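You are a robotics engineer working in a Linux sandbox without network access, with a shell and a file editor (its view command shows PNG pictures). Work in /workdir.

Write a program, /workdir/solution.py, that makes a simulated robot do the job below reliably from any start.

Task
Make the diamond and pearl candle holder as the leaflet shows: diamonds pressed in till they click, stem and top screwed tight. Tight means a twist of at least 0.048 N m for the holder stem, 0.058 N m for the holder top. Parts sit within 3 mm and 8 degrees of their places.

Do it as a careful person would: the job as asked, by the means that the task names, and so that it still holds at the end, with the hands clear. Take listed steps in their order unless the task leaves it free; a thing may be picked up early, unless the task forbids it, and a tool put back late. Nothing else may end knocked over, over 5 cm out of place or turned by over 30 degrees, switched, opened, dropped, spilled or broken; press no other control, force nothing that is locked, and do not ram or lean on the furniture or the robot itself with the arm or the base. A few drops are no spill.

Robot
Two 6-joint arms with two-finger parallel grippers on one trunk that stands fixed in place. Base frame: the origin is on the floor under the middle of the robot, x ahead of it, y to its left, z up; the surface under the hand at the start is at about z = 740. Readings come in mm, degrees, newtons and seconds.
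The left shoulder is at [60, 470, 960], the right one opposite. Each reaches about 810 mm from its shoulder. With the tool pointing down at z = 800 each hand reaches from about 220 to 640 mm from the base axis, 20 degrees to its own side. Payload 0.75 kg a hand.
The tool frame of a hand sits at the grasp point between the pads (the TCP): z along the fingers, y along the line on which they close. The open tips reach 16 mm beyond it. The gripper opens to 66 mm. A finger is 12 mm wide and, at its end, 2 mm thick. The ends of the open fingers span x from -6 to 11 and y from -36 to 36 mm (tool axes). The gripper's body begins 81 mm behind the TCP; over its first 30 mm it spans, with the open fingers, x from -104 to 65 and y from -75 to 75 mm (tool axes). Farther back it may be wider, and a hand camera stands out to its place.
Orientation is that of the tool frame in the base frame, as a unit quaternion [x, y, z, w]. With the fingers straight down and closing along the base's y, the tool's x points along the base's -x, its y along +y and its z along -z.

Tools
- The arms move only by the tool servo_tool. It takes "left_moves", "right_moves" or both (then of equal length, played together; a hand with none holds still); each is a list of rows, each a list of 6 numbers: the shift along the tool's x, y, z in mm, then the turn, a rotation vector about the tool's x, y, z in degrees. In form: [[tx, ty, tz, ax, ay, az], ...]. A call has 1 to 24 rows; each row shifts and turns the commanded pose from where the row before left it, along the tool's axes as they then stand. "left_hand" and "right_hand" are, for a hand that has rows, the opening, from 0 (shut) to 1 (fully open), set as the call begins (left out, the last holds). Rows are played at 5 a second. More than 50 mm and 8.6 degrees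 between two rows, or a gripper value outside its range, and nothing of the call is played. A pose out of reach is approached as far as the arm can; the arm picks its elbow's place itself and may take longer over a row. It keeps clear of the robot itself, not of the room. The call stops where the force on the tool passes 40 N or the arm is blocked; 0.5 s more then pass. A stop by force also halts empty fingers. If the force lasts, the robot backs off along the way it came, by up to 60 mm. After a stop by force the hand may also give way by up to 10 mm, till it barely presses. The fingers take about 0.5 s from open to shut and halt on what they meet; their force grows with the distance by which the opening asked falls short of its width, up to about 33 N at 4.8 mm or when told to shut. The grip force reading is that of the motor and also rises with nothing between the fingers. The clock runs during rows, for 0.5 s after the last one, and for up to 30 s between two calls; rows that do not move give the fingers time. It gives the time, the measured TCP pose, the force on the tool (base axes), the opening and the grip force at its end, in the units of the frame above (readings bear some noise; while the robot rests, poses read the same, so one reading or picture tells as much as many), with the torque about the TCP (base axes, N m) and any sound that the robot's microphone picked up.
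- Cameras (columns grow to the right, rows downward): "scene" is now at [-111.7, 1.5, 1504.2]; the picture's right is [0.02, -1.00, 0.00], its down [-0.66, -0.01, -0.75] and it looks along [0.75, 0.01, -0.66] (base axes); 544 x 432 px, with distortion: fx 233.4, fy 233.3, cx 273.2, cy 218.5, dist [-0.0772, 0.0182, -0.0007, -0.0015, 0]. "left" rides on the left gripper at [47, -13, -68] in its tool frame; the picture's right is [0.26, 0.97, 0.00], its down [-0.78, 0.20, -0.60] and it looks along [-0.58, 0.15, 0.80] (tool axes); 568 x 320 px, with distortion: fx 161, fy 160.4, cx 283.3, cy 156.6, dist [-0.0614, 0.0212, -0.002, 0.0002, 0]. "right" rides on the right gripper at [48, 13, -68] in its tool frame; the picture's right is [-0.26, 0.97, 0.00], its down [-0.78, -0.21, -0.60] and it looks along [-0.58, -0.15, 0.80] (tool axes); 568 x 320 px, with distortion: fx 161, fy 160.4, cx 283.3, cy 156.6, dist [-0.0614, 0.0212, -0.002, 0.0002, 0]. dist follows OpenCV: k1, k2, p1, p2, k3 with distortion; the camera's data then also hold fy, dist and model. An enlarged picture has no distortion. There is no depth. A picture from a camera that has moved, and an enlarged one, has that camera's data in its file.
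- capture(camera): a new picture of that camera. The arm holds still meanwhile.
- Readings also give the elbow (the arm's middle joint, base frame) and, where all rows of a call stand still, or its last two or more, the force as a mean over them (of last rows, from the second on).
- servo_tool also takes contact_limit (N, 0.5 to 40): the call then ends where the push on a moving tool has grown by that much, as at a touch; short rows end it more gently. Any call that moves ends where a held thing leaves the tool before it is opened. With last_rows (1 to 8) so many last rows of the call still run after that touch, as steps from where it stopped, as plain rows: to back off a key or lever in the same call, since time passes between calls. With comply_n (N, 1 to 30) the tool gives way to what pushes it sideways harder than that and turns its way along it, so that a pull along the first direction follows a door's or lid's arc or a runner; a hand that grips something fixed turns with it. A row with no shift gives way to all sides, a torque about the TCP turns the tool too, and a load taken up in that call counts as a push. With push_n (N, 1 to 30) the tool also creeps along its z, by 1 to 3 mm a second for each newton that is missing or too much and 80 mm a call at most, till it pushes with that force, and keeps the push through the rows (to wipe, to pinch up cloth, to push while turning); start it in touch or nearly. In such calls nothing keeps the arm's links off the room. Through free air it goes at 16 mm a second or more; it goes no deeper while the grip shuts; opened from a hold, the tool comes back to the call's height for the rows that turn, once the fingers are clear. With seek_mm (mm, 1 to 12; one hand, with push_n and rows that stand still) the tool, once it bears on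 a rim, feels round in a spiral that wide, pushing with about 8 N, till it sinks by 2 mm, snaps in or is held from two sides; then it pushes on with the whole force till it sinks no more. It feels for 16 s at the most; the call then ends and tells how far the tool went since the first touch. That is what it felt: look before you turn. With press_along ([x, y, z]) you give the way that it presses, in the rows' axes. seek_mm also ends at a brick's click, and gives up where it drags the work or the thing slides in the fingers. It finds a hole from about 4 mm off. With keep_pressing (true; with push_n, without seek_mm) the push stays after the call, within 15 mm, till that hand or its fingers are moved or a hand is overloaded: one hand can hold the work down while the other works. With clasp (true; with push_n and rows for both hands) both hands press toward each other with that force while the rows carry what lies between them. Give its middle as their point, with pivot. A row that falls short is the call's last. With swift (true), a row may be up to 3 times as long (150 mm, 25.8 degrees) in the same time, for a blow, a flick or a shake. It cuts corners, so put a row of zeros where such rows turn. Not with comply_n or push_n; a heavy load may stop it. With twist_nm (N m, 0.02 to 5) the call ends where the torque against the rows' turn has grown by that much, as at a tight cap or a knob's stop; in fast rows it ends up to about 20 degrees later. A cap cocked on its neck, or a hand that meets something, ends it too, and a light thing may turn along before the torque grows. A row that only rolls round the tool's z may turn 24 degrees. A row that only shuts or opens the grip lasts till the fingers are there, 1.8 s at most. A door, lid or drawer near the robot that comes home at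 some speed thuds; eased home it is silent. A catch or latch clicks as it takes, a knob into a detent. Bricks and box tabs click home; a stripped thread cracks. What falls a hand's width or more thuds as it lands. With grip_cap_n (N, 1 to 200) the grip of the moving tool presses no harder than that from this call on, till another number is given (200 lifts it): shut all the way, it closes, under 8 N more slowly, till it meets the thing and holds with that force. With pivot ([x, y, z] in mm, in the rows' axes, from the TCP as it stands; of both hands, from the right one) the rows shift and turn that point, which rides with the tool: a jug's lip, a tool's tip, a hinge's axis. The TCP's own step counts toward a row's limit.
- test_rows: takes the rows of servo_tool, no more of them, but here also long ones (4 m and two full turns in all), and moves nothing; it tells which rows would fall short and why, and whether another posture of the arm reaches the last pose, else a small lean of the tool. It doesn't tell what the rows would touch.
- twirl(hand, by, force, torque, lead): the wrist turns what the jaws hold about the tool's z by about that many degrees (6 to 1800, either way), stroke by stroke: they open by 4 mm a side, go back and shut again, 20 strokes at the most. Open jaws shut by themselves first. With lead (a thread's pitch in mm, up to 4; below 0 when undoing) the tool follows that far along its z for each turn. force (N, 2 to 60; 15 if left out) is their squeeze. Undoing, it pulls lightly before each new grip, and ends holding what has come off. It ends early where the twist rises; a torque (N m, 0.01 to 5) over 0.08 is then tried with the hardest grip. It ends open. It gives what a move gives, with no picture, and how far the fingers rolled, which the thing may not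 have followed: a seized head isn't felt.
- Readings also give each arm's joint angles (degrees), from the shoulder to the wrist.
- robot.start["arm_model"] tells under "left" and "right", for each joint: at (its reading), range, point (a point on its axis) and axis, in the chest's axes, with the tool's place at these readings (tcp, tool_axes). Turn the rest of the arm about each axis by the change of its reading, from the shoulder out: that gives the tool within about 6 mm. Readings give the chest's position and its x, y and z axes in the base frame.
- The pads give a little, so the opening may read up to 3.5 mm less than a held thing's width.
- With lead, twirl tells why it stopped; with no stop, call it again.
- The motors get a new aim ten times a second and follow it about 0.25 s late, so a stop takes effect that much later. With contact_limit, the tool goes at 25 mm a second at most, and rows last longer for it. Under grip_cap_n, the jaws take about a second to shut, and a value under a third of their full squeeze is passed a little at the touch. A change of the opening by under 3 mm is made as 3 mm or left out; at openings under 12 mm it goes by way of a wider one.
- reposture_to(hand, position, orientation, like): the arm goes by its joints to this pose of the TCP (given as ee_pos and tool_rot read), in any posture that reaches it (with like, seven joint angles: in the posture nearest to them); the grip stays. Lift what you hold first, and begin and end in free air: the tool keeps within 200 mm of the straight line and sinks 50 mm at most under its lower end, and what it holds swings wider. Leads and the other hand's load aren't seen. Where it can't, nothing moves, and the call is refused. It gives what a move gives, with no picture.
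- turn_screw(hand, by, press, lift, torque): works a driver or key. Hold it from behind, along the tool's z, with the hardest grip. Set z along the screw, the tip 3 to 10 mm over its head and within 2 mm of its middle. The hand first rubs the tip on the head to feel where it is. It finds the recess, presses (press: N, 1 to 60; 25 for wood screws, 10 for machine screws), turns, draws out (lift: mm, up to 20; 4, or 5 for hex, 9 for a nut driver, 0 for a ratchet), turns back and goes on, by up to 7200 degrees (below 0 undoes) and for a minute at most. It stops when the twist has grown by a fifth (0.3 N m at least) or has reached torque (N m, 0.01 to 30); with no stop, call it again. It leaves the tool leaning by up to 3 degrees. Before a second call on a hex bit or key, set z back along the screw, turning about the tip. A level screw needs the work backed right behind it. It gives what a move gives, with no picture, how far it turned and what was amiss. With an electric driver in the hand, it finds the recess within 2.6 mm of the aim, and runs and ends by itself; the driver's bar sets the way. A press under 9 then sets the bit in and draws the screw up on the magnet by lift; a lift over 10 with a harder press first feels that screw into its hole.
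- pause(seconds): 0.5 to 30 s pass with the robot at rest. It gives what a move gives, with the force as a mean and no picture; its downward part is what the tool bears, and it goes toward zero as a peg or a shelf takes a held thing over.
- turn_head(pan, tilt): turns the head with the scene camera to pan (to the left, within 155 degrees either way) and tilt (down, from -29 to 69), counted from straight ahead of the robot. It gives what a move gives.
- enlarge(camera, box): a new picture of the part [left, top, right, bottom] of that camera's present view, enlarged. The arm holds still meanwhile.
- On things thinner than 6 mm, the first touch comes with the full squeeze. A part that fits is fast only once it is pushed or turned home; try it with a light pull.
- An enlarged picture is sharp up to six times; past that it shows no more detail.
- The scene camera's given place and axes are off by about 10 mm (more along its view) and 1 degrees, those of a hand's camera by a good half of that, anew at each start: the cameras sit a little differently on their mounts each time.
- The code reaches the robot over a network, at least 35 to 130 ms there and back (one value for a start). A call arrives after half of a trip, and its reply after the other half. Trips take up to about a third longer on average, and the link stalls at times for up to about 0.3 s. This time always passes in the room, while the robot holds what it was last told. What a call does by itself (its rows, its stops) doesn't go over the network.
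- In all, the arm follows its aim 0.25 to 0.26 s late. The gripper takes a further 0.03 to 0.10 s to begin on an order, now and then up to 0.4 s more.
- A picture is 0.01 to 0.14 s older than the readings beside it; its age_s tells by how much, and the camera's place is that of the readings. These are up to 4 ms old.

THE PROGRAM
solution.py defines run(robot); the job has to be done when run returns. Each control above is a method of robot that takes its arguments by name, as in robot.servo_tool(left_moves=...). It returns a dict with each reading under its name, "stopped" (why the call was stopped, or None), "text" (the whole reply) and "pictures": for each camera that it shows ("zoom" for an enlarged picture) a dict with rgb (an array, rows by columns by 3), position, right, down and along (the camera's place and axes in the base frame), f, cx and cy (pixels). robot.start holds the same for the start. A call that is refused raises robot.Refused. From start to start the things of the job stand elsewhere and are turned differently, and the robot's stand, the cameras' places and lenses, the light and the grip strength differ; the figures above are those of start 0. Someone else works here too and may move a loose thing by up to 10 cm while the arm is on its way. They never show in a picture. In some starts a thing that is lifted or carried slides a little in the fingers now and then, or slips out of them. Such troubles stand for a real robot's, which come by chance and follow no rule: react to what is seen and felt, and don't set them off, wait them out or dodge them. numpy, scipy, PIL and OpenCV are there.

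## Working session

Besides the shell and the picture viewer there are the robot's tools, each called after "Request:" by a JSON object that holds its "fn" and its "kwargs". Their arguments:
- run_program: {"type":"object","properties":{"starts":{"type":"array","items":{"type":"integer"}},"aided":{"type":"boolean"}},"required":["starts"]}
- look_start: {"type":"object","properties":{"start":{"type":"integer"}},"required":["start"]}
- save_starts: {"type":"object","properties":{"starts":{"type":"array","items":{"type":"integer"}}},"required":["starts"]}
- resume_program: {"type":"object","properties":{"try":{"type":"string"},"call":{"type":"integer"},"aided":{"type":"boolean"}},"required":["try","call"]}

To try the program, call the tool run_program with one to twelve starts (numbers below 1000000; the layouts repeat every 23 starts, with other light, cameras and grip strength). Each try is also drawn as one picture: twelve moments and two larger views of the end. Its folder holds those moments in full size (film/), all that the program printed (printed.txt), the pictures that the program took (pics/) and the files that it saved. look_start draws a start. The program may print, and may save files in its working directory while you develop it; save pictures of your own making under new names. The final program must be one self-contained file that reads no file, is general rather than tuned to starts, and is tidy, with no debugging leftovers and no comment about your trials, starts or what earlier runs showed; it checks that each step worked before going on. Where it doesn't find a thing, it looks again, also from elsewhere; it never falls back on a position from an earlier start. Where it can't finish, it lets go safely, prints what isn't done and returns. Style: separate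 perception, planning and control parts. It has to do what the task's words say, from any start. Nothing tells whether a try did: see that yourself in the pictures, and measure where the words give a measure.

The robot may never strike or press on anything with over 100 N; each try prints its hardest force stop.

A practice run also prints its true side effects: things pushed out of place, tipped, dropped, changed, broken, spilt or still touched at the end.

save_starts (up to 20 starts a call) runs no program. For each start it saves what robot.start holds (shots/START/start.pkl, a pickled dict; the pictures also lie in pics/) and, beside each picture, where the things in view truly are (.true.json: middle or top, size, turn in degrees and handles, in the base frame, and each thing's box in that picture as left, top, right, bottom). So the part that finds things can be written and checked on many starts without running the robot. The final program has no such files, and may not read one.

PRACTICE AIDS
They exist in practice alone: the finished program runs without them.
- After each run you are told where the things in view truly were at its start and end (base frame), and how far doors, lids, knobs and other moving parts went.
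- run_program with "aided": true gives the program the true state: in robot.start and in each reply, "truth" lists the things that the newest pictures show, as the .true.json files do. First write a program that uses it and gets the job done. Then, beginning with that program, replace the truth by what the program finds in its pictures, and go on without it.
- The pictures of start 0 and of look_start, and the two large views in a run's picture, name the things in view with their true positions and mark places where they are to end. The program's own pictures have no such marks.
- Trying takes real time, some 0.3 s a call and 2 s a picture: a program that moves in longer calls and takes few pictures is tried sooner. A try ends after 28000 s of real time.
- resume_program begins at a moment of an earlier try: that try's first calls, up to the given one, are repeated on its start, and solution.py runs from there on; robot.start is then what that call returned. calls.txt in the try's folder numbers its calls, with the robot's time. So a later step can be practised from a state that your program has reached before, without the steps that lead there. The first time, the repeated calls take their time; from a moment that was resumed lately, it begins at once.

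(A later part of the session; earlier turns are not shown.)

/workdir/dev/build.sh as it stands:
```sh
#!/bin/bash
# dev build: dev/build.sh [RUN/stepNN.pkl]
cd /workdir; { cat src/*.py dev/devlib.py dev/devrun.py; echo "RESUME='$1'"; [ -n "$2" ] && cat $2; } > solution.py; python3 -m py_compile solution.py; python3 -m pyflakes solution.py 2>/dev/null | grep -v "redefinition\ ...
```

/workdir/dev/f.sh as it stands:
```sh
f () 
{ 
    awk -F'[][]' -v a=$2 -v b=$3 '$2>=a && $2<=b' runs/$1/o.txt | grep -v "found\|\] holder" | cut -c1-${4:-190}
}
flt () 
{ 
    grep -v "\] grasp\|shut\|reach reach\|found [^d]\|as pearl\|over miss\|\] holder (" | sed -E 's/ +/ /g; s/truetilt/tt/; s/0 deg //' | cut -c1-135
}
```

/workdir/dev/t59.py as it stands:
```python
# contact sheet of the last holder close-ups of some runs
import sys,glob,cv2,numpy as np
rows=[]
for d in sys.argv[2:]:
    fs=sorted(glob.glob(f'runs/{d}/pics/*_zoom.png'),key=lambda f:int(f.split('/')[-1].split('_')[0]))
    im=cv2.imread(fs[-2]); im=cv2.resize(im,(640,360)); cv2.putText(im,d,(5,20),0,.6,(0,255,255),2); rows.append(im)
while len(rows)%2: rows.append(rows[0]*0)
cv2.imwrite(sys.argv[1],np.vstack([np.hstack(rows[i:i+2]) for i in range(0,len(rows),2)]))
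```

```bash
cd /workdir; cat dev/devrun.py | head -70; sed -n 365,370p runs/047_start49/calls.txt | cut -c1-150
```

```text
# ---------------- development wrapper
import os as _os, io as _io, traceback as _tb
_R=None; _n=[0]; _t0=_time.process_time(); _w0=_time.time()
def P(*a):
    global _out
    if _out is None: _out=open('o.txt','w')
    print('[%d]'%(_R.n+_R.base) if _R else '',*a,file=_out,flush=True)
_NAMES={'holder foot':'holder foot','white pearl':'large white pearl','pink pearl':'large pink pearl','pearl band':'pearl band','candle':'votive candle','diamond':'large diamond','holder stem':'holder stem','holder top':'holder top'}
_OFF={'holder foot':-9,'diamond':3.6,'candle':-7.6}
def _truth(part,T):
    c=T[:3,3]-T[:3,2]*_OFF.get(part.kind.name,0); o=[t for t in _R.fresh or [] if t['name']==_NAMES[part.kind.name]]
    if not o: return ''
    t=min(o,key=lambda t:np.linalg.norm(np.array(t['centre'])-c))
    return 'err %s truetilt %s'%((c-np.array(t['centre'])).round(1),t['tilt'])+(' yawerr %.0f'%wrap(azimuth_of(T[:3,0])-t['yaw'],60) if part.kind is FOOT else '')
def _draw(name,views,shape,T,T0=None):
    ims=[]
    for v in views:
        im=cv2.resize(v.rgb[...,::-1],None,fx=1,fy=1)
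        for U,c in((T0,(0,0,255)),(T,(0,255,0))):
            if U is None: continue
            for u in visible_contour(v,shape,U).pixels[::2]: cv2.circle(im,tuple(np.rint(u*16).astype(int)),10,c,-1,cv2.LINE_AA,4)
        ims.append(im)
    _os.makedirs('fits',exist_ok=True); cv2.imwrite('fits/%04d_%s.jpg'%(_R.n+_R.base,name.split()[0]),np.hstack(ims))
def trace_fit(name,fit,part,views,frame=np.eye(4)):
    T=frame@fit.T
    P(name,'sup %.2f n %d'%(fit.support,fit.count),'at',T[:3,3].round(1),'tilt %.0f'%angle_between(T[:3,2],Z),'moved',(fit.T[:3,3]-part.position).round(1),'%.0f deg'%angle_between(fit.T[:3,2],part.axis),_truth(part,T))
    _draw(name,views,part.kind.shape,T)
    _os.makedirs('cases',exist_ok=True)
    _dump((name,fit,Part(part.kind,part.T.copy()),views,_J.scene,_R.fresh,[a.held for a in _J.rig.arms]),'cases/%04d_%s.pkl'%(_R.n+_R.base,name.split()[0]),True)
def trace_trouble(t): P('TROUBLE',t,'' if isinstance(t,Trouble) else _tb.format_exc())
def trace_view(v):
    _os.makedirs('fits',exist_ok=True); cv2.imwrite('fits/%04d_map.jpg'%(_R.n+_R.base),v.rgb[...,::-1])
    _os.makedirs('cases',exist_ok=True); _dump((v,_J.scene,_R.whole if v.camera=='scene' else _R.fresh),'cases/%04d_map.pkl'%(_R.n+_R.base),True)
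def trace_truth(name,arm,T,point=(0,0,0)):
    P(name,'miss',arm.miss(T,point).round(1),'F',_R.readings[arm.side+'_force'],'gap',arm.gap,_R.readings['stopped'] or '')
def trace_turn(name,arm,reply):
    extra=''
    if _R.truth is not None:
        _R.capture(camera='scene'); t={u['name']:u for u in _R.fresh}; f=t.get('holder foot')
        extra=' '.join('%s %s yaw %.0f t%s'%(k[7:],t[k]['centre'],wrap(t[k]['yaw']-(f['yaw'] if f and k!='holder foot' else 0)),t[k]['tilt']) for k in('holder foot','holder stem','holder top') if k in t and t[k]['centre'][0]<430)
    P(name,arm.pose[:3,3].round(1),'F',reply[arm.side+'_force'],'Mz',reply[arm.side+'_wrist_torque'][2],'gap',arm.gap,(reply['stopped'] or '')[:60],extra)
def _singletons():
    d={('g',k):v for k,v in globals().items() if isinstance(v,(type,Kind,Stand))and getattr(v,'__module__',None)==Kind.__module__}
    d.update({('seat',i):s for i,s in enumerate(SEATS)}); d['robot']=_R; d['refused']=getattr(_R,'Refused',None) or 'none'; return d
class _Pk(_pickle.Pickler):
    def persistent_id(s,o): return s.ids.get(id(o))
    def reducer_override(s,o):
        if isinstance(o,Search): return (type(None),())
        if isinstance(o,View):
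            st={k:v for k,v in o.__dict__.items() if k not in('gray','gradient','grain','sharpness')}
            st['rgb']=None if not s.rgb else ('png',cv2.imencode('.png',o.rgb)[1].tobytes()); return (object.__new__,(View,),st)
        return NotImplemented
class _Un(_pickle.Unpickler):
    def persistent_load(s,k): return _singletons()[k]
def _dump(o,f,rgb=False):
    with open(f,'wb') as h: p=_Pk(h); p.ids={id(v):k for k,v in _singletons().items()}; p.rgb=rgb; p.dump(o)
def trace_step(job):
    if job.attempts: return
    k=len(job.to_do()); P('=== STEP',14-k,job.to_do()[0].name,'t %.0f cpu %.0f wall %.0f'%(_R.time,_time.process_time()-_t0,_time.time()-_w0))
    _dump((job,_R.n+_R.base,_R.readings),'step%02d.pkl'%(14-k))
class Logged2(Logged):
    base=0; fresh=None; whole=None
    def __getattr__(s,name):
        call=Logged.__getattr__(s,name)
        def f(**kw):
            r=call(**kw)
            if name in('capture','enlarge'): s.fresh=r.get('truth')
            else: s.readings=r
365 704.3 s servo_tool
366 705.8 s servo_tool
367 707.2 s servo_tool
368 712.3 s servo_tool
369 714.0 s servo_tool
370 714.1 s capture
```

```bash
cd /workdir; sed -n 70,120p dev/devrun.py; head -3 runs/047_start49/calls.txt; dev/build.sh 047_start49/step07.pkl; tail -2 solution.py
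```

```text
            else: s.readings=r
            if name=='capture': s.whole=r.get('truth')
            return r
        return f
_run=run
def run(robot):
    global _R,_J
    _R=Logged2(robot); _R.readings=robot.start
    if RESUME and robot.start.get('time',1)>0:
        _J,_R.base,_=_Un(open('/workdir/runs/'+RESUME,'rb')).load()
    else: _J=Job(_R)
    try: _J.run()
    except Exception: P(_tb.format_exc()); raise
    P('END t %.0f cpu %.0f wall %.0f'%(_R.time,_time.process_time()-_t0,_time.time()-_w0),'left',len(_J.to_do()),'unheard',_J.unheard)
1 1.2 s turn_head
2 2.1 s reposture_to
3 5.0 s servo_tool
    P('END t %.0f cpu %.0f wall %.0f'%(_R.time,_time.process_time()-_t0,_time.time()-_w0),'left',len(_J.to_do()),'unheard',_J.unheard)
RESUME='047_start49/step07.pkl'
```

Request:
{"fn": "resume_program", "kwargs": {"try": "047_start49", "call": 367, "aided": true}}

```text
start 49: the program ran to its end; ended at 1498 s after 420 calls; force stops 0; side effects: none; picture: runs/048_start49/film.png
truly, at the start (base frame, mm): holder foot middle [469.0, -4.0, 749.0], turned -172.0 degrees; large white pearl middle [493.0, -123.0, 762.0], turned -108.0 degrees; large pink pearl middle [587.0, -206.0, 762.0], turned -138.0 degrees; large white pearl middle [483.0, -356.0, 750.0], turned 44.0 degrees; pearl band middle [584.0, -313.0, 755.0], turned 134.0 degrees; votive candle middle [506.0, -267.0, 779.0], turned 104.0 degrees; large diamond middle [599.0, 356.0, 749.0], turned -87.0 degrees; large diamond middle [465.0, 220.0, 761.0], turned -90.0 degrees; large diamond middle [465.0, 168.0, 761.0], turned -90.0 degrees; large diamond middle [457.0, 335.0, 749.0], turned 53.0 degrees; large diamond middle [626.0, 168.0, 753.0], turned -34.0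 degrees; large diamond middle [515.0, 168.0, 761.0], turned -90.0 degrees; holder stem middle [575.0, 220.0, 793.0], turned -90.0 degrees; holder top middle [520.0, 107.0, 764.0], turned -113.0 degrees; diamond stand middle [520.0, 220.0, 747.0], turned -90.0 degrees; pearl stand middle [535.0, -203.0, 750.0], turned -85.0 degrees
truly, at the end (base frame, mm): holder foot middle [340.0, 3.0, 749.0], turned -162.0 degrees; large white pearl middle [340.0, 3.0, 778.0], turned 114.0 degrees; pearl band middle [340.0, 4.0, 857.0], turned -95.0 degrees; votive candle middle [339.0, 4.0, 878.0], turned -163.0 degrees; large diamond middle [347.0, 34.0, 763.0], turned -107.0 degrees; large diamond middle [334.0, -27.0, 763.0], turned -167.0 degrees; large diamond middle [370.0, 13.0, 763.0], turned -154.0 degrees; large diamond middle [363.0, -18.0, 763.0], turned -5.0 degrees; large diamond middle [317.0, 24.0, 763.0], turned -141.0 degrees; large diamond middle [311.0, -6.0, 763.0], turned -110.0 degrees; holder stem middle [340.0, 3.0, 794.0], turned -129.0 degrees; holder top middle [340.0, 3.0, 854.0], turned -120.0 degrees; diamond stand middle [520.0, 220.0, 747.0], turned -90.0 degrees; pearl stand middle [535.0, -203.0, 750.0], turned -85.0 degrees
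The candle holder is made.
```

```bash
cd /workdir; . dev/f.sh; f 048_start49 367 900 170 | flt | head -70; dev/build.sh ""; python3 dev/t59.py /tmp/a.png 048_start49 046_start64 046_start75
```

```text
[367] === STEP 7 holder stem t 0 cpu 0 wall 442
[382] inspect holder stem sup 0.74 n 616 at [581.4 220.8 793.3] tilt 9 moved [1.3 0.8 1.4] 5 deg err [-0.6 -0.2 0.3] tt 9
[386] confirm sup 0.90 n 283 at [581.4 220.6 793.6] tilt 9 moved [ 0. -0.3 0.4] err [-0.6 -0.4 0.6] tt 9
[392] held sup 0.76 n 113 at [334.3 161.8 818.2] tilt 0 moved [ 0.4 -0.1 0.5] err [ 0.3 -0.2 0.2] tt 1
[394] holder sup 0.68 n 344 at [342.1 -1.1 738.3] tilt 0 moved [-0.3 1. -1.7] err [ 0.1 -0.1 -1.7] tt 0 yawerr 1
[399] in miss [ 0.8 -1.2 0.5] F [0.3, -0.4, 7.3] gap 6.7 
[400] funnel miss [ 1.5 -1.4 0.4] F [3.7, -6.7, 14.4] gap 6.7 
[401] withdrawn 7.4 False
[407] in miss [-0. 1.3 -1.9] F [-1.9, 3.8, 2.5] gap 6.7 
[408] funnel miss [-0.1 0.4 -4. ] F [-0.3, 1.7, 9.9] gap 6.7 
[409] down miss [-0. 0.4 -0. ] F [-1.2, 4.1, 11.5] gap 6.7 
[415] holder sup 0.49 n 862 at [340.4 -0.5 737.7] tilt 1 moved [-1.7 0.6 -0.6] 1 deg err [-1.5 -0.5 -2.3] tt 0 yawerr 0
[416] sits sup 0.49 n 309 at [340.8 -0.8 795.6] tilt 1 moved [-0.2 -0.3 -0.2] err [-1.2 -0.8 -2.4] tt 0
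[419] holder sup 0.66 n 852 at [341.3 0. 738.1] tilt 0 moved [0.9 0.5 0.4] 1 deg err [-0.7 -0.1 -1.9] tt 0 yawerr 0
[426] stroke 310 2.73 [338.7 1.2 816. ] F [0.5, -2.0, 18.3] Mz -0.01 gap 6.7 foot [342.0, 0.0, 749.0] yaw -161 t0 stem [342.0, 0.0, 797
[432] holder sup 0.64 n 776 at [341.5 -0.1 738.1] tilt 1 moved [ 0.1 0.5 -0.1] err [-0.5 -0.2 -1.9] tt 0 yawerr 0
[439] stroke 310 1.65 [339.5 0.8 815. ] F [4.8, -7.6, 16.6] Mz 0.0 gap 6.7 foot [342.0, 0.0, 749.0] yaw -161 t0 stem [342.0, 0.0, 796.0
[445] holder sup 0.67 n 757 at [341.9 -0.4 738.1] tilt 0 moved [-0.3 0.6 -0. ] err [-0.1 -0.5 -1.9] tt 0 yawerr 0
[452] stroke 309 0.58 [339.2 0.7 813.7] F [2.3, -4.1, 16.9] Mz 0.03 gap 6.7 foot [342.0, 0.0, 749.0] yaw -161 t0 stem [342.0, -1.0, 795
[458] holder sup 0.67 n 728 at [341.7 -0.3 738.4] tilt 0 moved [-0.3 0.7 0.3] err [-0.3 -0.4 -1.6] tt 0 yawerr -0
[465] stroke 309 -0.50 [338.8 1.5 805.9] F [4.2, -7.4, 9.9] Mz 0.12 gap 6.5 foot [342.0, 0.0, 749.0] yaw -161 t0 stem [342.0, 0.0, 794.
[472] holder sup 0.58 n 624 at [342. -0.6 738.7] tilt 0 moved [ 0.4 -0.3 0.3] err [-0. -0.6 -1.3] tt 0 yawerr 0
[478] stroke 8 -0.52 [344. 2.1 774.3] F [-6.2, 8.2, -1.6] Mz -0.03 gap 16.6 stopped in row 4 (left hand): the torque grew by the amount
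[482] stroke 5 -0.54 [344.4 2.2 774. ] F [-5.2, 7.8, 6.5] Mz 0.24 gap 16.4 foot [342.0, 0.0, 749.0] yaw -161 t0 stem [342.0, 0.0, 794.0
[488] holder sup 0.52 n 845 at [341.3 -0. 738.3] tilt 0 moved [ 0.1 0.2 -0.4] err [-0.7 -0.1 -1.7] tt 0 yawerr -0
[489] sits sup 0.59 n 277 at [341.7 -0.3 792.6] tilt 0 moved [0.4 0. 0.1] err [-0.3 -0.3 -1.4] tt 0
[489] === STEP 8 white pearl t 959 cpu 15 wall 722
[504] inspect white pearl sup 0.80 n 313 at [ 483.2 -356.6 750.6] tilt 0 moved [-1.3 0.3 0.4] err [ 0.2 -0.6 0.6] tt 0
[506] confirm sup 0.82 n 154 at [ 483.6 -356.5 751.1] tilt 0 moved [0.4 0. 0.5] err [ 0.6 -0.5 1.1] tt 0
[512] held sup 0.91 n 108 at [343.3 -74.2 787.6] tilt 1 moved [ 0.3 0.2 -0.2] 1 deg err [ 0.3 -1.2 -0.4] tt 0
[514] holder sup 0.45 n 719 at [342.1 -1.7 739.7] tilt 1 moved [ 0.1 -0.5 -0.3] 1 deg err [ 0.1 -1.6 -0.3] tt 0 yawerr -0
[518] in miss [ 0.2 0.9 -6.5] F [1.5, 1.2, 3.3] gap 21.4 
[519] down miss [-0.1 0.4 -0.3] F [0.2, -1.6, 3.5] gap 21.4 
[525] holder sup 0.49 n 862 at [341.5 -1.2 739.5] tilt 0 moved [-0.6 0.5 -0.1] err [-0.5 -1.1 -0.5] tt 0 yawerr -0
[526] sits sup 0.79 n 142 at [341.2 -0.8 778. ] tilt 1 moved [-0.4 0.2 0.5] 1 deg err [ 0.2 -0.8 -0. ] tt 0
[526] === STEP 9 pink pearl t 1016 cpu 25 wall 780
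[541] inspect pink pearl sup 0.73 n 311 at [ 587.6 -207.4 762.1] tilt 1 moved [-0.7 -0.8 0.1] 1 deg err [ 0.6 -1.4 0.1] tt 0
[543] confirm sup 0.90 n 154 at [ 587.3 -207.2 762.8] tilt 0 moved [-0.3 0.1 0.7] 1 deg err [ 0.3 -1.2 0.8] tt 0
[549] held sup 0.86 n 111 at [278.6 -52.7 785.5] tilt 1 moved [1. 0.1 0.9] 1 deg err [ 0.6 -1.7 -1.5] tt 0
[551] holder sup 0.56 n 560 at [342.1 -1.6 739.9] tilt 1 moved [ 0. -0.5 -0.1] 1 deg err [ 0.1 -1.5 -0.1] tt 0 yawerr -0
[553] in miss [-0.4 0.8 -5.9] F [0.8, 0.6, 3.7] gap 21.4 
[554] down miss [0. 0.2 0.4] F [0.9, 1.8, 3.4] gap 21.4 
[560] holder sup 0.56 n 882 at [342.2 -1.9 739.5] tilt 0 moved [ 0.1 -0.3 -0.4] err [ 0.2 -1.8 -0.5] tt 0 yawerr -0
[561] sits sup 0.71 n 138 at [342.1 -1.2 798.8] tilt 1 moved [-0. 0.3 0.3] 2 deg err [ 0.1 -2.2 -0.2] tt 2
[561] === STEP 10 white pearl t 1079 cpu 40 wall 849
[575] inspect white pearl sup 0.74 n 313 at [ 493.1 -123.2 763.2] tilt 2 moved [-0.7 0. 1.2] 2 deg err [ 0.1 -0.2 1.2] tt 0
[577] confirm sup 0.93 n 154 at [ 492.6 -123.6 762.7] tilt 0 moved [-0.4 -0.4 -0.5] 2 deg err [-0.4 -0.6 0.7] tt 0
[583] held sup 0.89 n 114 at [336.3 -77.1 787. ] tilt 3 moved [0.2 0.2 0.1] 3 deg err [ 0.3 -1.1 0. ] tt 3
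[585] holder sup 0.51 n 663 at [342.1 -1.2 739.5] tilt 0 moved [ 0. -0. -0.5] err [ 0.1 -1.1 -0.5] tt 0 yawerr -0
[589] in miss [ 0.4 -0.4 -6.6] F [1.1, 2.6, 3.8] gap 22.3 
[590] down miss [-0. 0.1 0.8] F [-0.1, -1.4, 3.8] gap 22.3 
[596] holder sup 0.45 n 928 at [341.9 -1.6 739.2] tilt 0 moved [-0.2 -0.4 -0.3] err [-0.1 -1.5 -0.8] tt 0 yawerr -0
[597] sits sup 0.86 n 134 at [341.1 -0.9 819.4] tilt 1 moved [-0.6 0.3 0.1] 1 deg err [ 0.1 -0.9 -0.6] tt 0
[597] === STEP 11 holder top t 1135 cpu 51 wall 899
[611] inspect holder top sup 0.68 n 1362 at [519.6 107. 762.5] tilt 0 moved [ 0.7 1.3 -1.3] 1 deg err [-0.4 0. -1.5] tt 0
[613] confirm sup 0.74 n 704 at [519.6 106.5 762.7] tilt 0 moved [-0. -0.6 0.2] err [-0.4 -0.5 -1.3] tt 0
[619] held sup 0.64 n 584 at [291.5 102.7 808.2] tilt 1 moved [ 0.1 0. -0.3] 1 deg err [-0.5 -0.3 -1.8] tt 1
[622] holder aside [ 0. 20. 0.] sup 0.74 n 417 at [341.4 0. 738.7] tilt 0 moved [-0.8 1.2 -1.3] err [-0.6 -0. -1.3] tt 0 yawerr 0
[625] in miss [-1.2 -0.2 -1.1] F [-3.1, 4.9, 2.8] gap 44.8 
[626] funnel miss [-1.9 -1.1 -2.4] F [-4.7, 6.1, 9.9] gap 44.8 
[627] withdrawn 6.9 False
[633] in miss [ 0.3 -0.4 -1.4] F [1.5, -1.3, 4.6] gap 44.8 
[634] funnel miss [ 0.5 0. -5.2] F [4.7, -6.5, 11.2] gap 44.5 
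[635] down miss [0.4 0.1 0.1] F [-3.3, 3.2, 10.6] gap 44.5 
[641] holder sup 0.51 n 1566 at [341.8 0.5 737.7] tilt 0 moved [ 0.4 0.4 -1. ] err [-0.3 0.4 -2.3] tt 0 yawerr 0
[642] sits sup 0.57 n 704 at [340.6 -0.8 856.8] tilt 0 moved [-0.5 -0.5 1.4] err [-1.4 -0.8 -1.2] tt 0
[644] holder sup 0.66 n 1026 at [341.3 0.3 737.7] tilt 0 moved [-0.4 -0.1 0. ] err [-0.7 0.3 -2.3] tt 0 yawerr 0
[651] stroke 310 2.62 [342. -0.5 873.6] F [4.6, -8.3, 15.6] Mz 0.04 gap 44.1 foot [342.0, 0.0, 749.0] yaw -161 t0 stem [342.0, 0.0, 794
[657] holder sup 0.67 n 1039 at [341.2 1. 737.7] tilt 0 moved [-0.6 1.6 -0. ] err [-0.8 -0.1 -2.3] tt 0 yawerr -0
[664] stroke 310 1.55 [341.6 0.2 872.5] F [2.1, -4.4, 11.7] Mz 0.05 gap 44.1 foot [342.0, 1.0, 749.0] yaw -162 t0 stem [342.0, 1.0, 794
```

View /tmp/a.png

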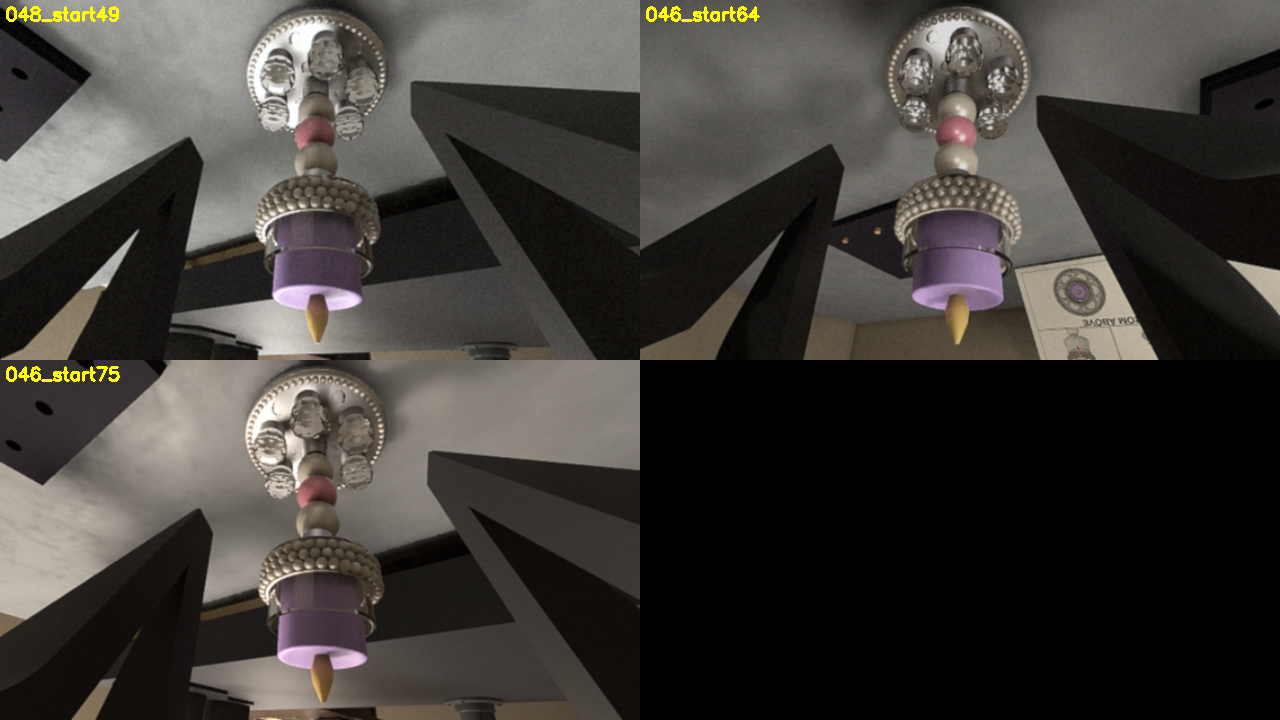

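Request:
{"fn": "run_program", "kwargs": {"starts": [49,26,3,52,54,53], "aided": true}}

```text
start 49: the program ran to its end; ended at 1456 s after 774 calls; force stops 0; side effects: none; picture: runs/049_start49/film.png
truly, at the start (base frame, mm): holder foot middle [469.0, -4.0, 749.0], turned -172.0 degrees; large white pearl middle [493.0, -123.0, 762.0], turned -108.0 degrees; large pink pearl middle [587.0, -206.0, 762.0], turned -138.0 degrees; large white pearl middle [483.0, -356.0, 750.0], turned 44.0 degrees; pearl band middle [584.0, -313.0, 755.0], turned 134.0 degrees; votive candle middle [506.0, -267.0, 779.0], turned 104.0 degrees; large diamond middle [599.0, 356.0, 749.0], turned -87.0 degrees; large diamond middle [465.0, 220.0, 761.0], turned -90.0 degrees; large diamond middle [465.0, 168.0, 761.0], turned -90.0 degrees; large diamond middle [457.0, 335.0, 749.0], turned 53.0 degrees; large diamond middle [626.0, 168.0, 753.0], turned -34.0 degrees; large diamond middle [515.0, 168.0, 761.0], turned -90.0 degrees; holder stem middle [575.0, 220.0, 793.0], turned -90.0 degrees; holder top middle [520.0, 107.0, 764.0], turned -113.0 degrees; diamond stand middle [520.0, 220.0, 747.0], turned -90.0 degrees; pearl stand middle [535.0, -203.0, 750.0], turned -85.0 degrees
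truly, at the end (base frame, mm): holder foot middle [342.0, 2.0, 749.0], turned -165.0 degrees; large white pearl middle [342.0, 1.0, 778.0], turned 5.0 degrees; pearl band middle [342.0, 2.0, 857.0], turned -84.0 degrees; votive candle middle [342.0, 3.0, 878.0], turned -178.0 degrees; large diamond middle [349.0, 32.0, 763.0], turned -110.0 degrees; large diamond middle [334.0, -28.0, 763.0], turned -128.0 degrees; large diamond middle [372.0, 10.0, 763.0], turned -174.0 degrees; large diamond middle [364.0, -20.0, 763.0], turned 22.0 degrees; large diamond middle [320.0, 24.0, 763.0], turned -138.0 degrees; large diamond middle [312.0, -6.0, 763.0], turned -90.0 degrees; holder stem middle [342.0, 2.0, 794.0], turned -138.0 degrees; holder top middle [342.0, 2.0, 854.0], turned 123.0 degrees; diamond stand middle [520.0, 221.0, 747.0], turned -90.0 degrees; pearl stand middle [535.0, -203.0, 750.0], turned -85.0 degrees
Trying again: moving the left arm: stopped in row 5 (left hand): the held thing left the tool; the commanded pose is now the measured one
The candle holder is made.

start 26: the program ran to its end; ended at 1321 s after 737 calls; force stops 0; side effects: none; picture: runs/049_start26/film.png
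truly, at the start (base frame, mm): holder foot middle [469.0, -4.0, 749.0], turned -172.0 degrees; large white pearl middle [493.0, -122.0, 762.0], turned -108.0 degrees; large pink pearl middle [587.0, -206.0, 762.0], turned -138.0 degrees; large white pearl middle [483.0, -356.0, 750.0], turned 44.0 degrees; pearl band middle [584.0, -313.0, 755.0], turned 134.0 degrees; votive candle middle [506.0, -267.0, 779.0], turned 104.0 degrees; large diamond middle [599.0, 356.0, 749.0], turned -87.0 degrees; large diamond middle [465.0, 220.0, 761.0], turned -90.0 degrees; large diamond middle [465.0, 168.0, 761.0], turned -90.0 degrees; large diamond middle [457.0, 335.0, 749.0], turned 53.0 degrees; large diamond middle [626.0, 168.0, 753.0], turned -34.0 degrees; large diamond middle [515.0, 168.0, 761.0], turned -90.0 degrees; holder stem middle [575.0, 220.0, 793.0], turned -90.0 degrees; holder top middle [520.0, 107.0, 764.0], turned -113.0 degrees; diamond stand middle [520.0, 220.0, 747.0], turned -90.0 degrees
truly, at the end (base frame, mm): holder foot middle [343.0, 7.0, 749.0], turned -155.0 degrees; large white pearl middle [344.0, 7.0, 819.0], turned -138.0 degrees; large pink pearl middle [344.0, 8.0, 799.0], turned -133.0 degrees; large white pearl middle [343.0, 8.0, 778.0], turned 13.0 degrees; pearl band middle [343.0, 7.0, 857.0], turned -82.0 degrees; votive candle middle [343.0, 8.0, 877.0], turned -1.0 degrees; large diamond middle [345.0, 38.0, 763.0], turned -129.0 degrees; large diamond middle [340.0, -23.0, 763.0], turned -140.0 degrees; large diamond middle [371.0, 21.0, 763.0], turned -163.0 degrees; large diamond middle [368.0, -10.0, 763.0], turned -2.0 degrees; large diamond middle [317.0, 25.0, 763.0], turned -65.0 degrees; large diamond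 middle [315.0, -6.0, 763.0], turned -106.0 degrees; holder stem middle [343.0, 7.0, 794.0], turned -130.0 degrees; holder top middle [343.0, 8.0, 854.0], turned 148.0 degrees; diamond stand middle [520.0, 220.0, 747.0], turned -90.0 degrees; pearl stand middle [536.0, -203.0, 750.0], turned -85.0 degrees
The candle holder is made.

start 3: the program ran to its end; ended at 1336 s after 731 calls; force stops 0; side effects: none; picture: runs/049_start3/film.png
truly, at the start (base frame, mm): holder foot middle [469.0, -4.0, 749.0], turned -172.0 degrees; large white pearl middle [493.0, -123.0, 762.0], turned -108.0 degrees; large pink pearl middle [587.0, -206.0, 762.0], turned -138.0 degrees; large white pearl middle [483.0, -356.0, 750.0], turned 44.0 degrees; pearl band middle [584.0, -313.0, 755.0], turned 134.0 degrees; votive candle middle [506.0, -267.0, 779.0], turned 104.0 degrees; large diamond middle [599.0, 356.0, 749.0], turned -87.0 degrees; large diamond middle [465.0, 220.0, 761.0], turned -90.0 degrees; large diamond middle [465.0, 168.0, 761.0], turned -90.0 degrees; large diamond middle [457.0, 335.0, 749.0], turned 53.0 degrees; large diamond middle [626.0, 168.0, 753.0], turned -34.0 degrees; large diamond middle [515.0, 168.0, 761.0], turned -90.0 degrees; holder stem middle [575.0, 220.0, 793.0], turned -90.0 degrees; holder top middle [520.0, 107.0, 764.0], turned -113.0 degrees; pearl stand middle [535.0, -203.0, 750.0], turned -85.0 degrees; diamond stand middle [520.0, 220.0, 747.0], turned -90.0 degrees
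truly, at the end (base frame, mm): holder foot middle [339.0, 3.0, 749.0], turned -162.0 degrees; large white pearl middle [338.0, 3.0, 820.0], turned -90.0 degrees; large white pearl middle [338.0, 3.0, 778.0], turned 69.0 degrees; pearl band middle [339.0, 3.0, 857.0], turned -91.0 degrees; votive candle middle [338.0, 2.0, 878.0], turned 81.0 degrees; large diamond middle [345.0, 33.0, 763.0], turned -111.0 degrees; large diamond middle [332.0, -27.0, 763.0], turned -99.0 degrees; large diamond middle [368.0, 13.0, 763.0], turned -174.0 degrees; large diamond middle [362.0, -18.0, 763.0], turned -1.0 degrees; large diamond middle [316.0, 24.0, 763.0], turned -68.0 degrees; large diamond middle [309.0, -7.0, 763.0], turned -92.0 degrees; holder stem middle [339.0, 3.0, 794.0], turned -149.0 degrees; holder top middle [339.0, 3.0, 854.0], turned -166.0 degrees; diamond stand middle [520.0, 220.0, 747.0], turned -90.0 degrees; pearl stand middle [535.0, -203.0, 750.0], turned -85.0 degrees
The candle holder is made.

start 52: the program ran to its end; ended at 1709 s after 901 calls; force stops 5, the hardest at 65 N; side effects: none; picture: runs/049_start52/film.png
truly, at the start (base frame, mm): holder foot middle [465.0, -73.0, 749.0], turned 36.0 degrees; large white pearl middle [546.0, -278.0, 762.0], turned 90.0 degrees; large pink pearl middle [501.0, -348.0, 762.0], turned 177.0 degrees; large white pearl middle [463.0, -314.0, 762.0], turned 79.0 degrees; pearl band middle [448.0, -452.0, 747.0], turned 158.0 degrees; votive candle middle [523.0, -426.0, 767.0], turned 3.0 degrees; large diamond middle [467.0, 270.0, 750.0], turned -50.0 degrees; large diamond middle [486.0, 17.0, 753.0], turned -74.0 degrees; large diamond middle [609.0, 30.0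, 750.0], turned 32.0 degrees; large diamond middle [515.0, 305.0, 750.0], turned 99.0 degrees; large diamond middle [515.0, 120.0, 761.0], turned -90.0 degrees; large diamond middle [590.0, -119.0, 750.0], turned -101.0 degrees; holder stem middle [575.0, 120.0, 793.0], turned -90.0 degrees; holder top middle [575.0, -222.0, 776.0], turned -179.0 degrees; diamond stand middle [520.0, 120.0, 747.0], turned -90.0 degrees; pearl stand middle [535.0, -300.0, 750.0], turned -90.0 degrees
truly, at the end (base frame, mm): holder foot middle [356.0, -1.0, 749.0], turned 31.0 degrees; large white pearl middle [355.0, -1.0, 820.0], turned -71.0 degrees; large pink pearl middle [356.0, -1.0, 799.0], turned 2.0 degrees; large white pearl middle [355.0, -2.0, 779.0], turned -97.0 degrees; pearl band middle [356.0, 0.0, 857.0], turned -96.0 degrees; votive candle middle [357.0, -1.0, 878.0], turned -39.0 degrees; large diamond middle [357.0, -32.0, 763.0], turned 102.0 degrees; large diamond middle [383.0, -16.0, 763.0], turned -112.0 degrees; large diamond middle [329.0, 14.0, 763.0], turned -50.0 degrees; large diamond middle [382.0, 15.0, 763.0], turned 55.0 degrees; large diamond middle [329.0, -17.0, 763.0], turned -113.0 degrees; large diamond middle [355.0, 30.0, 763.0], turned -150.0 degrees; holder stem middle [356.0, -1.0, 795.0], turned 52.0 degrees; holder top middle [356.0, -1.0, 855.0], turned -28.0 degrees; pearl stand middle [568.0, -307.0, 750.0], turned -87.0 degrees
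Trying again: moving the right arm: stopped in row 20 (right hand): the force on the tool passed its limit at 57 N (the readings are from after the stop); the commanded pose is now the measured one
While clearing the hands: moving the right arm: stopped in row 12 (right hand): the force on the tool passed its limit at 56 N (the readings are from after the stop); the commanded pose is now the measured one
Trying again: moving the right arm: stopped in row 8 (right hand): the force on the tool passed its limit at 40 N (the readings are from after the stop); the commanded pose is now the measured one
While clearing the hands: moving the right arm: stopped in row 4 (right hand): the force on the tool passed its limit at 65 N (the readings are from after the stop); the commanded pose is now the measured one
Trying again: moving the right arm: stopped in row 15 (right hand): the force on the tool passed its limit at 54 N (the readings are from after the stop); the commanded pose is now the measured one
The candle holder is made.

start 54: the program ran to its end; ended at 1690 s after 900 calls; force stops 0; side effects: none; picture: runs/049_start54/film.png
truly, at the start (base frame, mm): holder foot middle [512.0, -13.0, 749.0], turned 90.0 degrees; large white pearl middle [647.0, -191.0, 750.0], turned -86.0 degrees; large pink pearl middle [508.0, -303.0, 762.0], turned -15.0 degrees; large white pearl middle [600.0, -383.0, 750.0], turned 141.0 degrees; pearl band middle [443.0, -361.0, 754.0], turned -73.0 degrees; votive candle middle [516.0, -408.0, 767.0], turned 157.0 degrees; large diamond middle [602.0, 287.0, 750.0], turned -83.0 degrees; large diamond middle [407.0, 227.0, 749.0], turned 176.0 degrees; large diamond middle [613.0, 156.0, 753.0],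 turned -30.0 degrees; large diamond middle [494.0, 314.0, 750.0], turned -156.0 degrees; large diamond middle [454.0, 67.0, 753.0], turned -92.0 degrees; large diamond middle [595.0, 40.0, 750.0], turned 103.0 degrees; holder stem middle [575.0, 170.0, 793.0], turned -90.0 degrees; holder top middle [570.0, -152.0, 776.0], turned -44.0 degrees; diamond stand middle [520.0, 170.0, 747.0], turned -90.0 degrees; pearl stand middle [535.0, -250.0, 750.0], turned -90.0 degrees
truly, at the end (base frame, mm): holder foot middle [347.0, -8.0, 749.0], turned 95.0 degrees; large pink pearl middle [346.0, -9.0, 799.0], turned 104.0 degrees; large white pearl middle [346.0, -9.0, 778.0], turned -165.0 degrees; pearl band middle [346.0, -9.0, 857.0], turned -58.0 degrees; votive candle middle [346.0, -7.0, 878.0], turned 152.0 degrees; large diamond middle [319.0, 5.0, 763.0], turned 67.0 degrees; large diamond middle [349.0, -39.0, 763.0], turned -38.0 degrees; large diamond middle [344.0, 23.0, 763.0], turned -163.0 degrees; large diamond middle [372.0, 10.0, 763.0], turned 62.0 degrees; large diamond middle [375.0, -21.0, 763.0], turned -118.0 degrees; large diamond middle [321.0, -26.0, 763.0], turned 155.0 degrees; holder stem middle [347.0, -8.0, 794.0], turned -131.0 degrees; holder top middle [347.0, -8.0, 854.0], turned -40.0 degrees; pearl stand middle [535.0, -250.0, 750.0], turned -90.0 degrees; diamond stand middle [520.0, 170.0, 747.0], turned -90.0 degrees
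The candle holder is made.

start 53: the program ran to its end; ended at 1977 s after 1058 calls; force stops 0; side effects: none; picture: runs/049_start53/film.png
truly, at the start (base frame, mm): holder foot middle [504.0, -50.0, 749.0], turned -90.0 degrees; large white pearl middle [465.0, -158.0, 762.0], turned 127.0 degrees; large pink pearl middle [520.0, -259.0, 762.0], turned 60.0 degrees; large white pearl middle [452.0, -254.0, 762.0], turned 163.0 degrees; pearl band middle [604.0, -348.0, 759.0], turned -104.0 degrees; votive candle middle [454.0, -396.0, 758.0], turned -179.0 degrees; large diamond middle [438.0, 305.0, 750.0], turned 150.0 degrees; large diamond middle [410.0, 149.0, 753.0], turned -149.0 degrees; large diamond middle [465.0, 118.0, 761.0], turned -90.0 degrees; large diamond middle [486.0, 312.0, 750.0], turned 67.0 degrees; large diamond middle [515.0, 170.0, 761.0], turned -90.0 degrees; large diamond middle [543.0, 47.0, 750.0], turned 117.0 degrees; holder stem middle [575.0, 170.0, 793.0], turned -90.0 degrees; holder top middle [535.0, -154.0, 776.0], turned 155.0 degrees; diamond stand middle [520.0, 170.0, 747.0], turned -90.0 degrees; pearl stand middle [535.0, -250.0, 750.0], turned -90.0 degrees
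truly, at the end (base frame, mm): holder foot middle [343.0, -4.0, 749.0], turned -82.0 degrees; large white pearl middle [342.0, -3.0, 820.0], turned -161.0 degrees; large pink pearl middle [343.0, -3.0, 799.0], turned 87.0 degrees; large white pearl middle [343.0, -3.0, 778.0], turned 106.0 degrees; pearl band middle [343.0, -3.0, 857.0], turned -54.0 degrees; votive candle middle [343.0, -2.0, 878.0], turned -136.0 degrees; large diamond middle [338.0, 27.0, 763.0], turned -52.0 degrees; large diamond middle [348.0, -35.0, 763.0], turned 109.0 degrees; large diamond middle [372.0, -15.0, 763.0], turned 137.0 degrees; large diamond middle [367.0, 15.0, 763.0], turned 168.0 degrees; large diamond middle [319.0, -23.0, 763.0], turned -139.0 degrees; large diamond middle [314.0, 8.0, 763.0], turned 56.0 degrees; holder stem middle [343.0, -4.0, 794.0], turned -128.0 degrees; holder top middle [343.0, -4.0, 854.0], turned -142.0 degrees; pearl stand middle [535.0, -250.0, 750.0], turned -90.0 degrees
Trying again: the diamond could not be turned upright
Trying again: the diamond could not be turned upright
The candle holder is made.
```

```bash
cd /workdir; for s in 49 26 3; do echo == $s; grep -h "any_grasp\|TROUBLE\|inspect holder stem" runs/049_start$s/o.txt | cut -c1-150; done; echo == 52; grep -n "TROUBLE\|STEP\|STAND" runs/049_start52/o.txt | cut -c1-140; echo == 53; grep -n "TROUBLE\|STEP\|STAND" runs/049_start53/o.txt | cut -c1-140
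```

```text
== 49
[274] grasp plan_any_grasp left 84.9 [ 27. 153.   9.   0.  25.  23.]
[331] inspect holder stem sup 0.82 n 614 at [574.4 220.  793.4] tilt 0 moved [-0.7  0.1  1.5] 0 deg err [-0.6  0.   0.4] truetilt 0
[571] TROUBLE moving the left arm: stopped in row 5 (left hand): the held thing left the tool; the commanded pose is now the measured one 
== 26
[274] grasp plan_any_grasp left 98.2 [ 31. 149.  -3.   0.  25.  22.]
[330] inspect holder stem sup 0.82 n 614 at [574.7 218.9 793. ] tilt 0 moved [-1.  -0.7  1.1] 1 deg err [-0.3 -1.1  0. ] truetilt 0
== 3
[264] grasp plan_any_grasp left 100.3 [ 29. 151.  -3.   0.  25.  22.]
[318] inspect holder stem sup 0.80 n 615 at [574.9 219.8 793.3] tilt 0 moved [-0.6  0.3  1.4] 0 deg err [-0.1 -0.2  0.3] truetilt 0
== 52
1:[0] === STEP 1 diamond t 0 cpu 0 wall 0
64:[130] === STEP 2 diamond t 251 cpu 29 wall 205
99:[182] === STEP 3 diamond t 359 cpu 59 wall 318
133:[236] === STEP 4 diamond t 451 cpu 76 wall 423
159:[269] === STEP 5 diamond t 507 cpu 89 wall 485
192:[322] === STEP 6 diamond t 607 cpu 109 wall 597
226:[376] === STEP 7 holder stem t 720 cpu 129 wall 711
275:[492] === STEP 8 white pearl t 945 cpu 145 wall 971
295:[529] === STEP 9 pink pearl t 1009 cpu 157 wall 1043
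314:[564] === STEP 10 white pearl t 1068 cpu 167 wall 1106
332:[601] === STEP 11 holder top t 1124 cpu 179 wall 1171
381:[728] === STEP 12 pearl band t 1369 cpu 205 wall 1499
397:[765] === STEP 13 candle t 1434 cpu 221 wall 1563
410:[802] TROUBLE moving the right arm: stopped in row 20 (right hand): the force on the tool passed its limit at 57 N (the readings are fro
412:[818] TROUBLE moving the right arm: stopped in row 12 (right hand): the force on the tool passed its limit at 56 N (the readings are fro
413:[820] TROUBLE moving the right arm: stopped in row 8 (right hand): the force on the tool passed its limit at 40 N (the readings are from
414:[823] TROUBLE moving the right arm: stopped in row 4 (right hand): the force on the tool passed its limit at 65 N (the readings are from
415:[834] STAND MOVED pearl stand [33.03 -5.43  0.  ]
419:[840] TROUBLE moving the right arm: stopped in row 15 (right hand): the force on the tool passed its limit at 54 N (the readings are fro
== 53
1:[0] === STEP 1 diamond t 0 cpu 0 wall 0
72:[151] === STEP 2 diamond t 314 cpu 54 wall 267
98:[182] === STEP 3 diamond t 366 cpu 67 wall 326
165:[328] TROUBLE the diamond could not be turned upright 
184:[356] === STEP 4 diamond t 711 cpu 172 wall 730
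209:[390] === STEP 5 diamond t 765 cpu 185 wall 791
241:[446] === STEP 6 diamond t 866 cpu 210 wall 899
305:[580] TROUBLE the diamond could not be turned upright 
328:[622] === STEP 7 holder stem t 1192 cpu 266 wall 1209
377:[747] === STEP 8 white pearl t 1422 cpu 284 wall 1456
397:[786] === STEP 9 pink pearl t 1483 cpu 297 wall 1521
416:[821] === STEP 10 white pearl t 1547 cpu 309 wall 1580
434:[855] === STEP 11 holder top t 1596 cpu 321 wall 1632
479:[970] === STEP 12 pearl band t 1818 cpu 341 wall 1907
495:[1003] === STEP 13 candle t 1876 cpu 356 wall 1965
```

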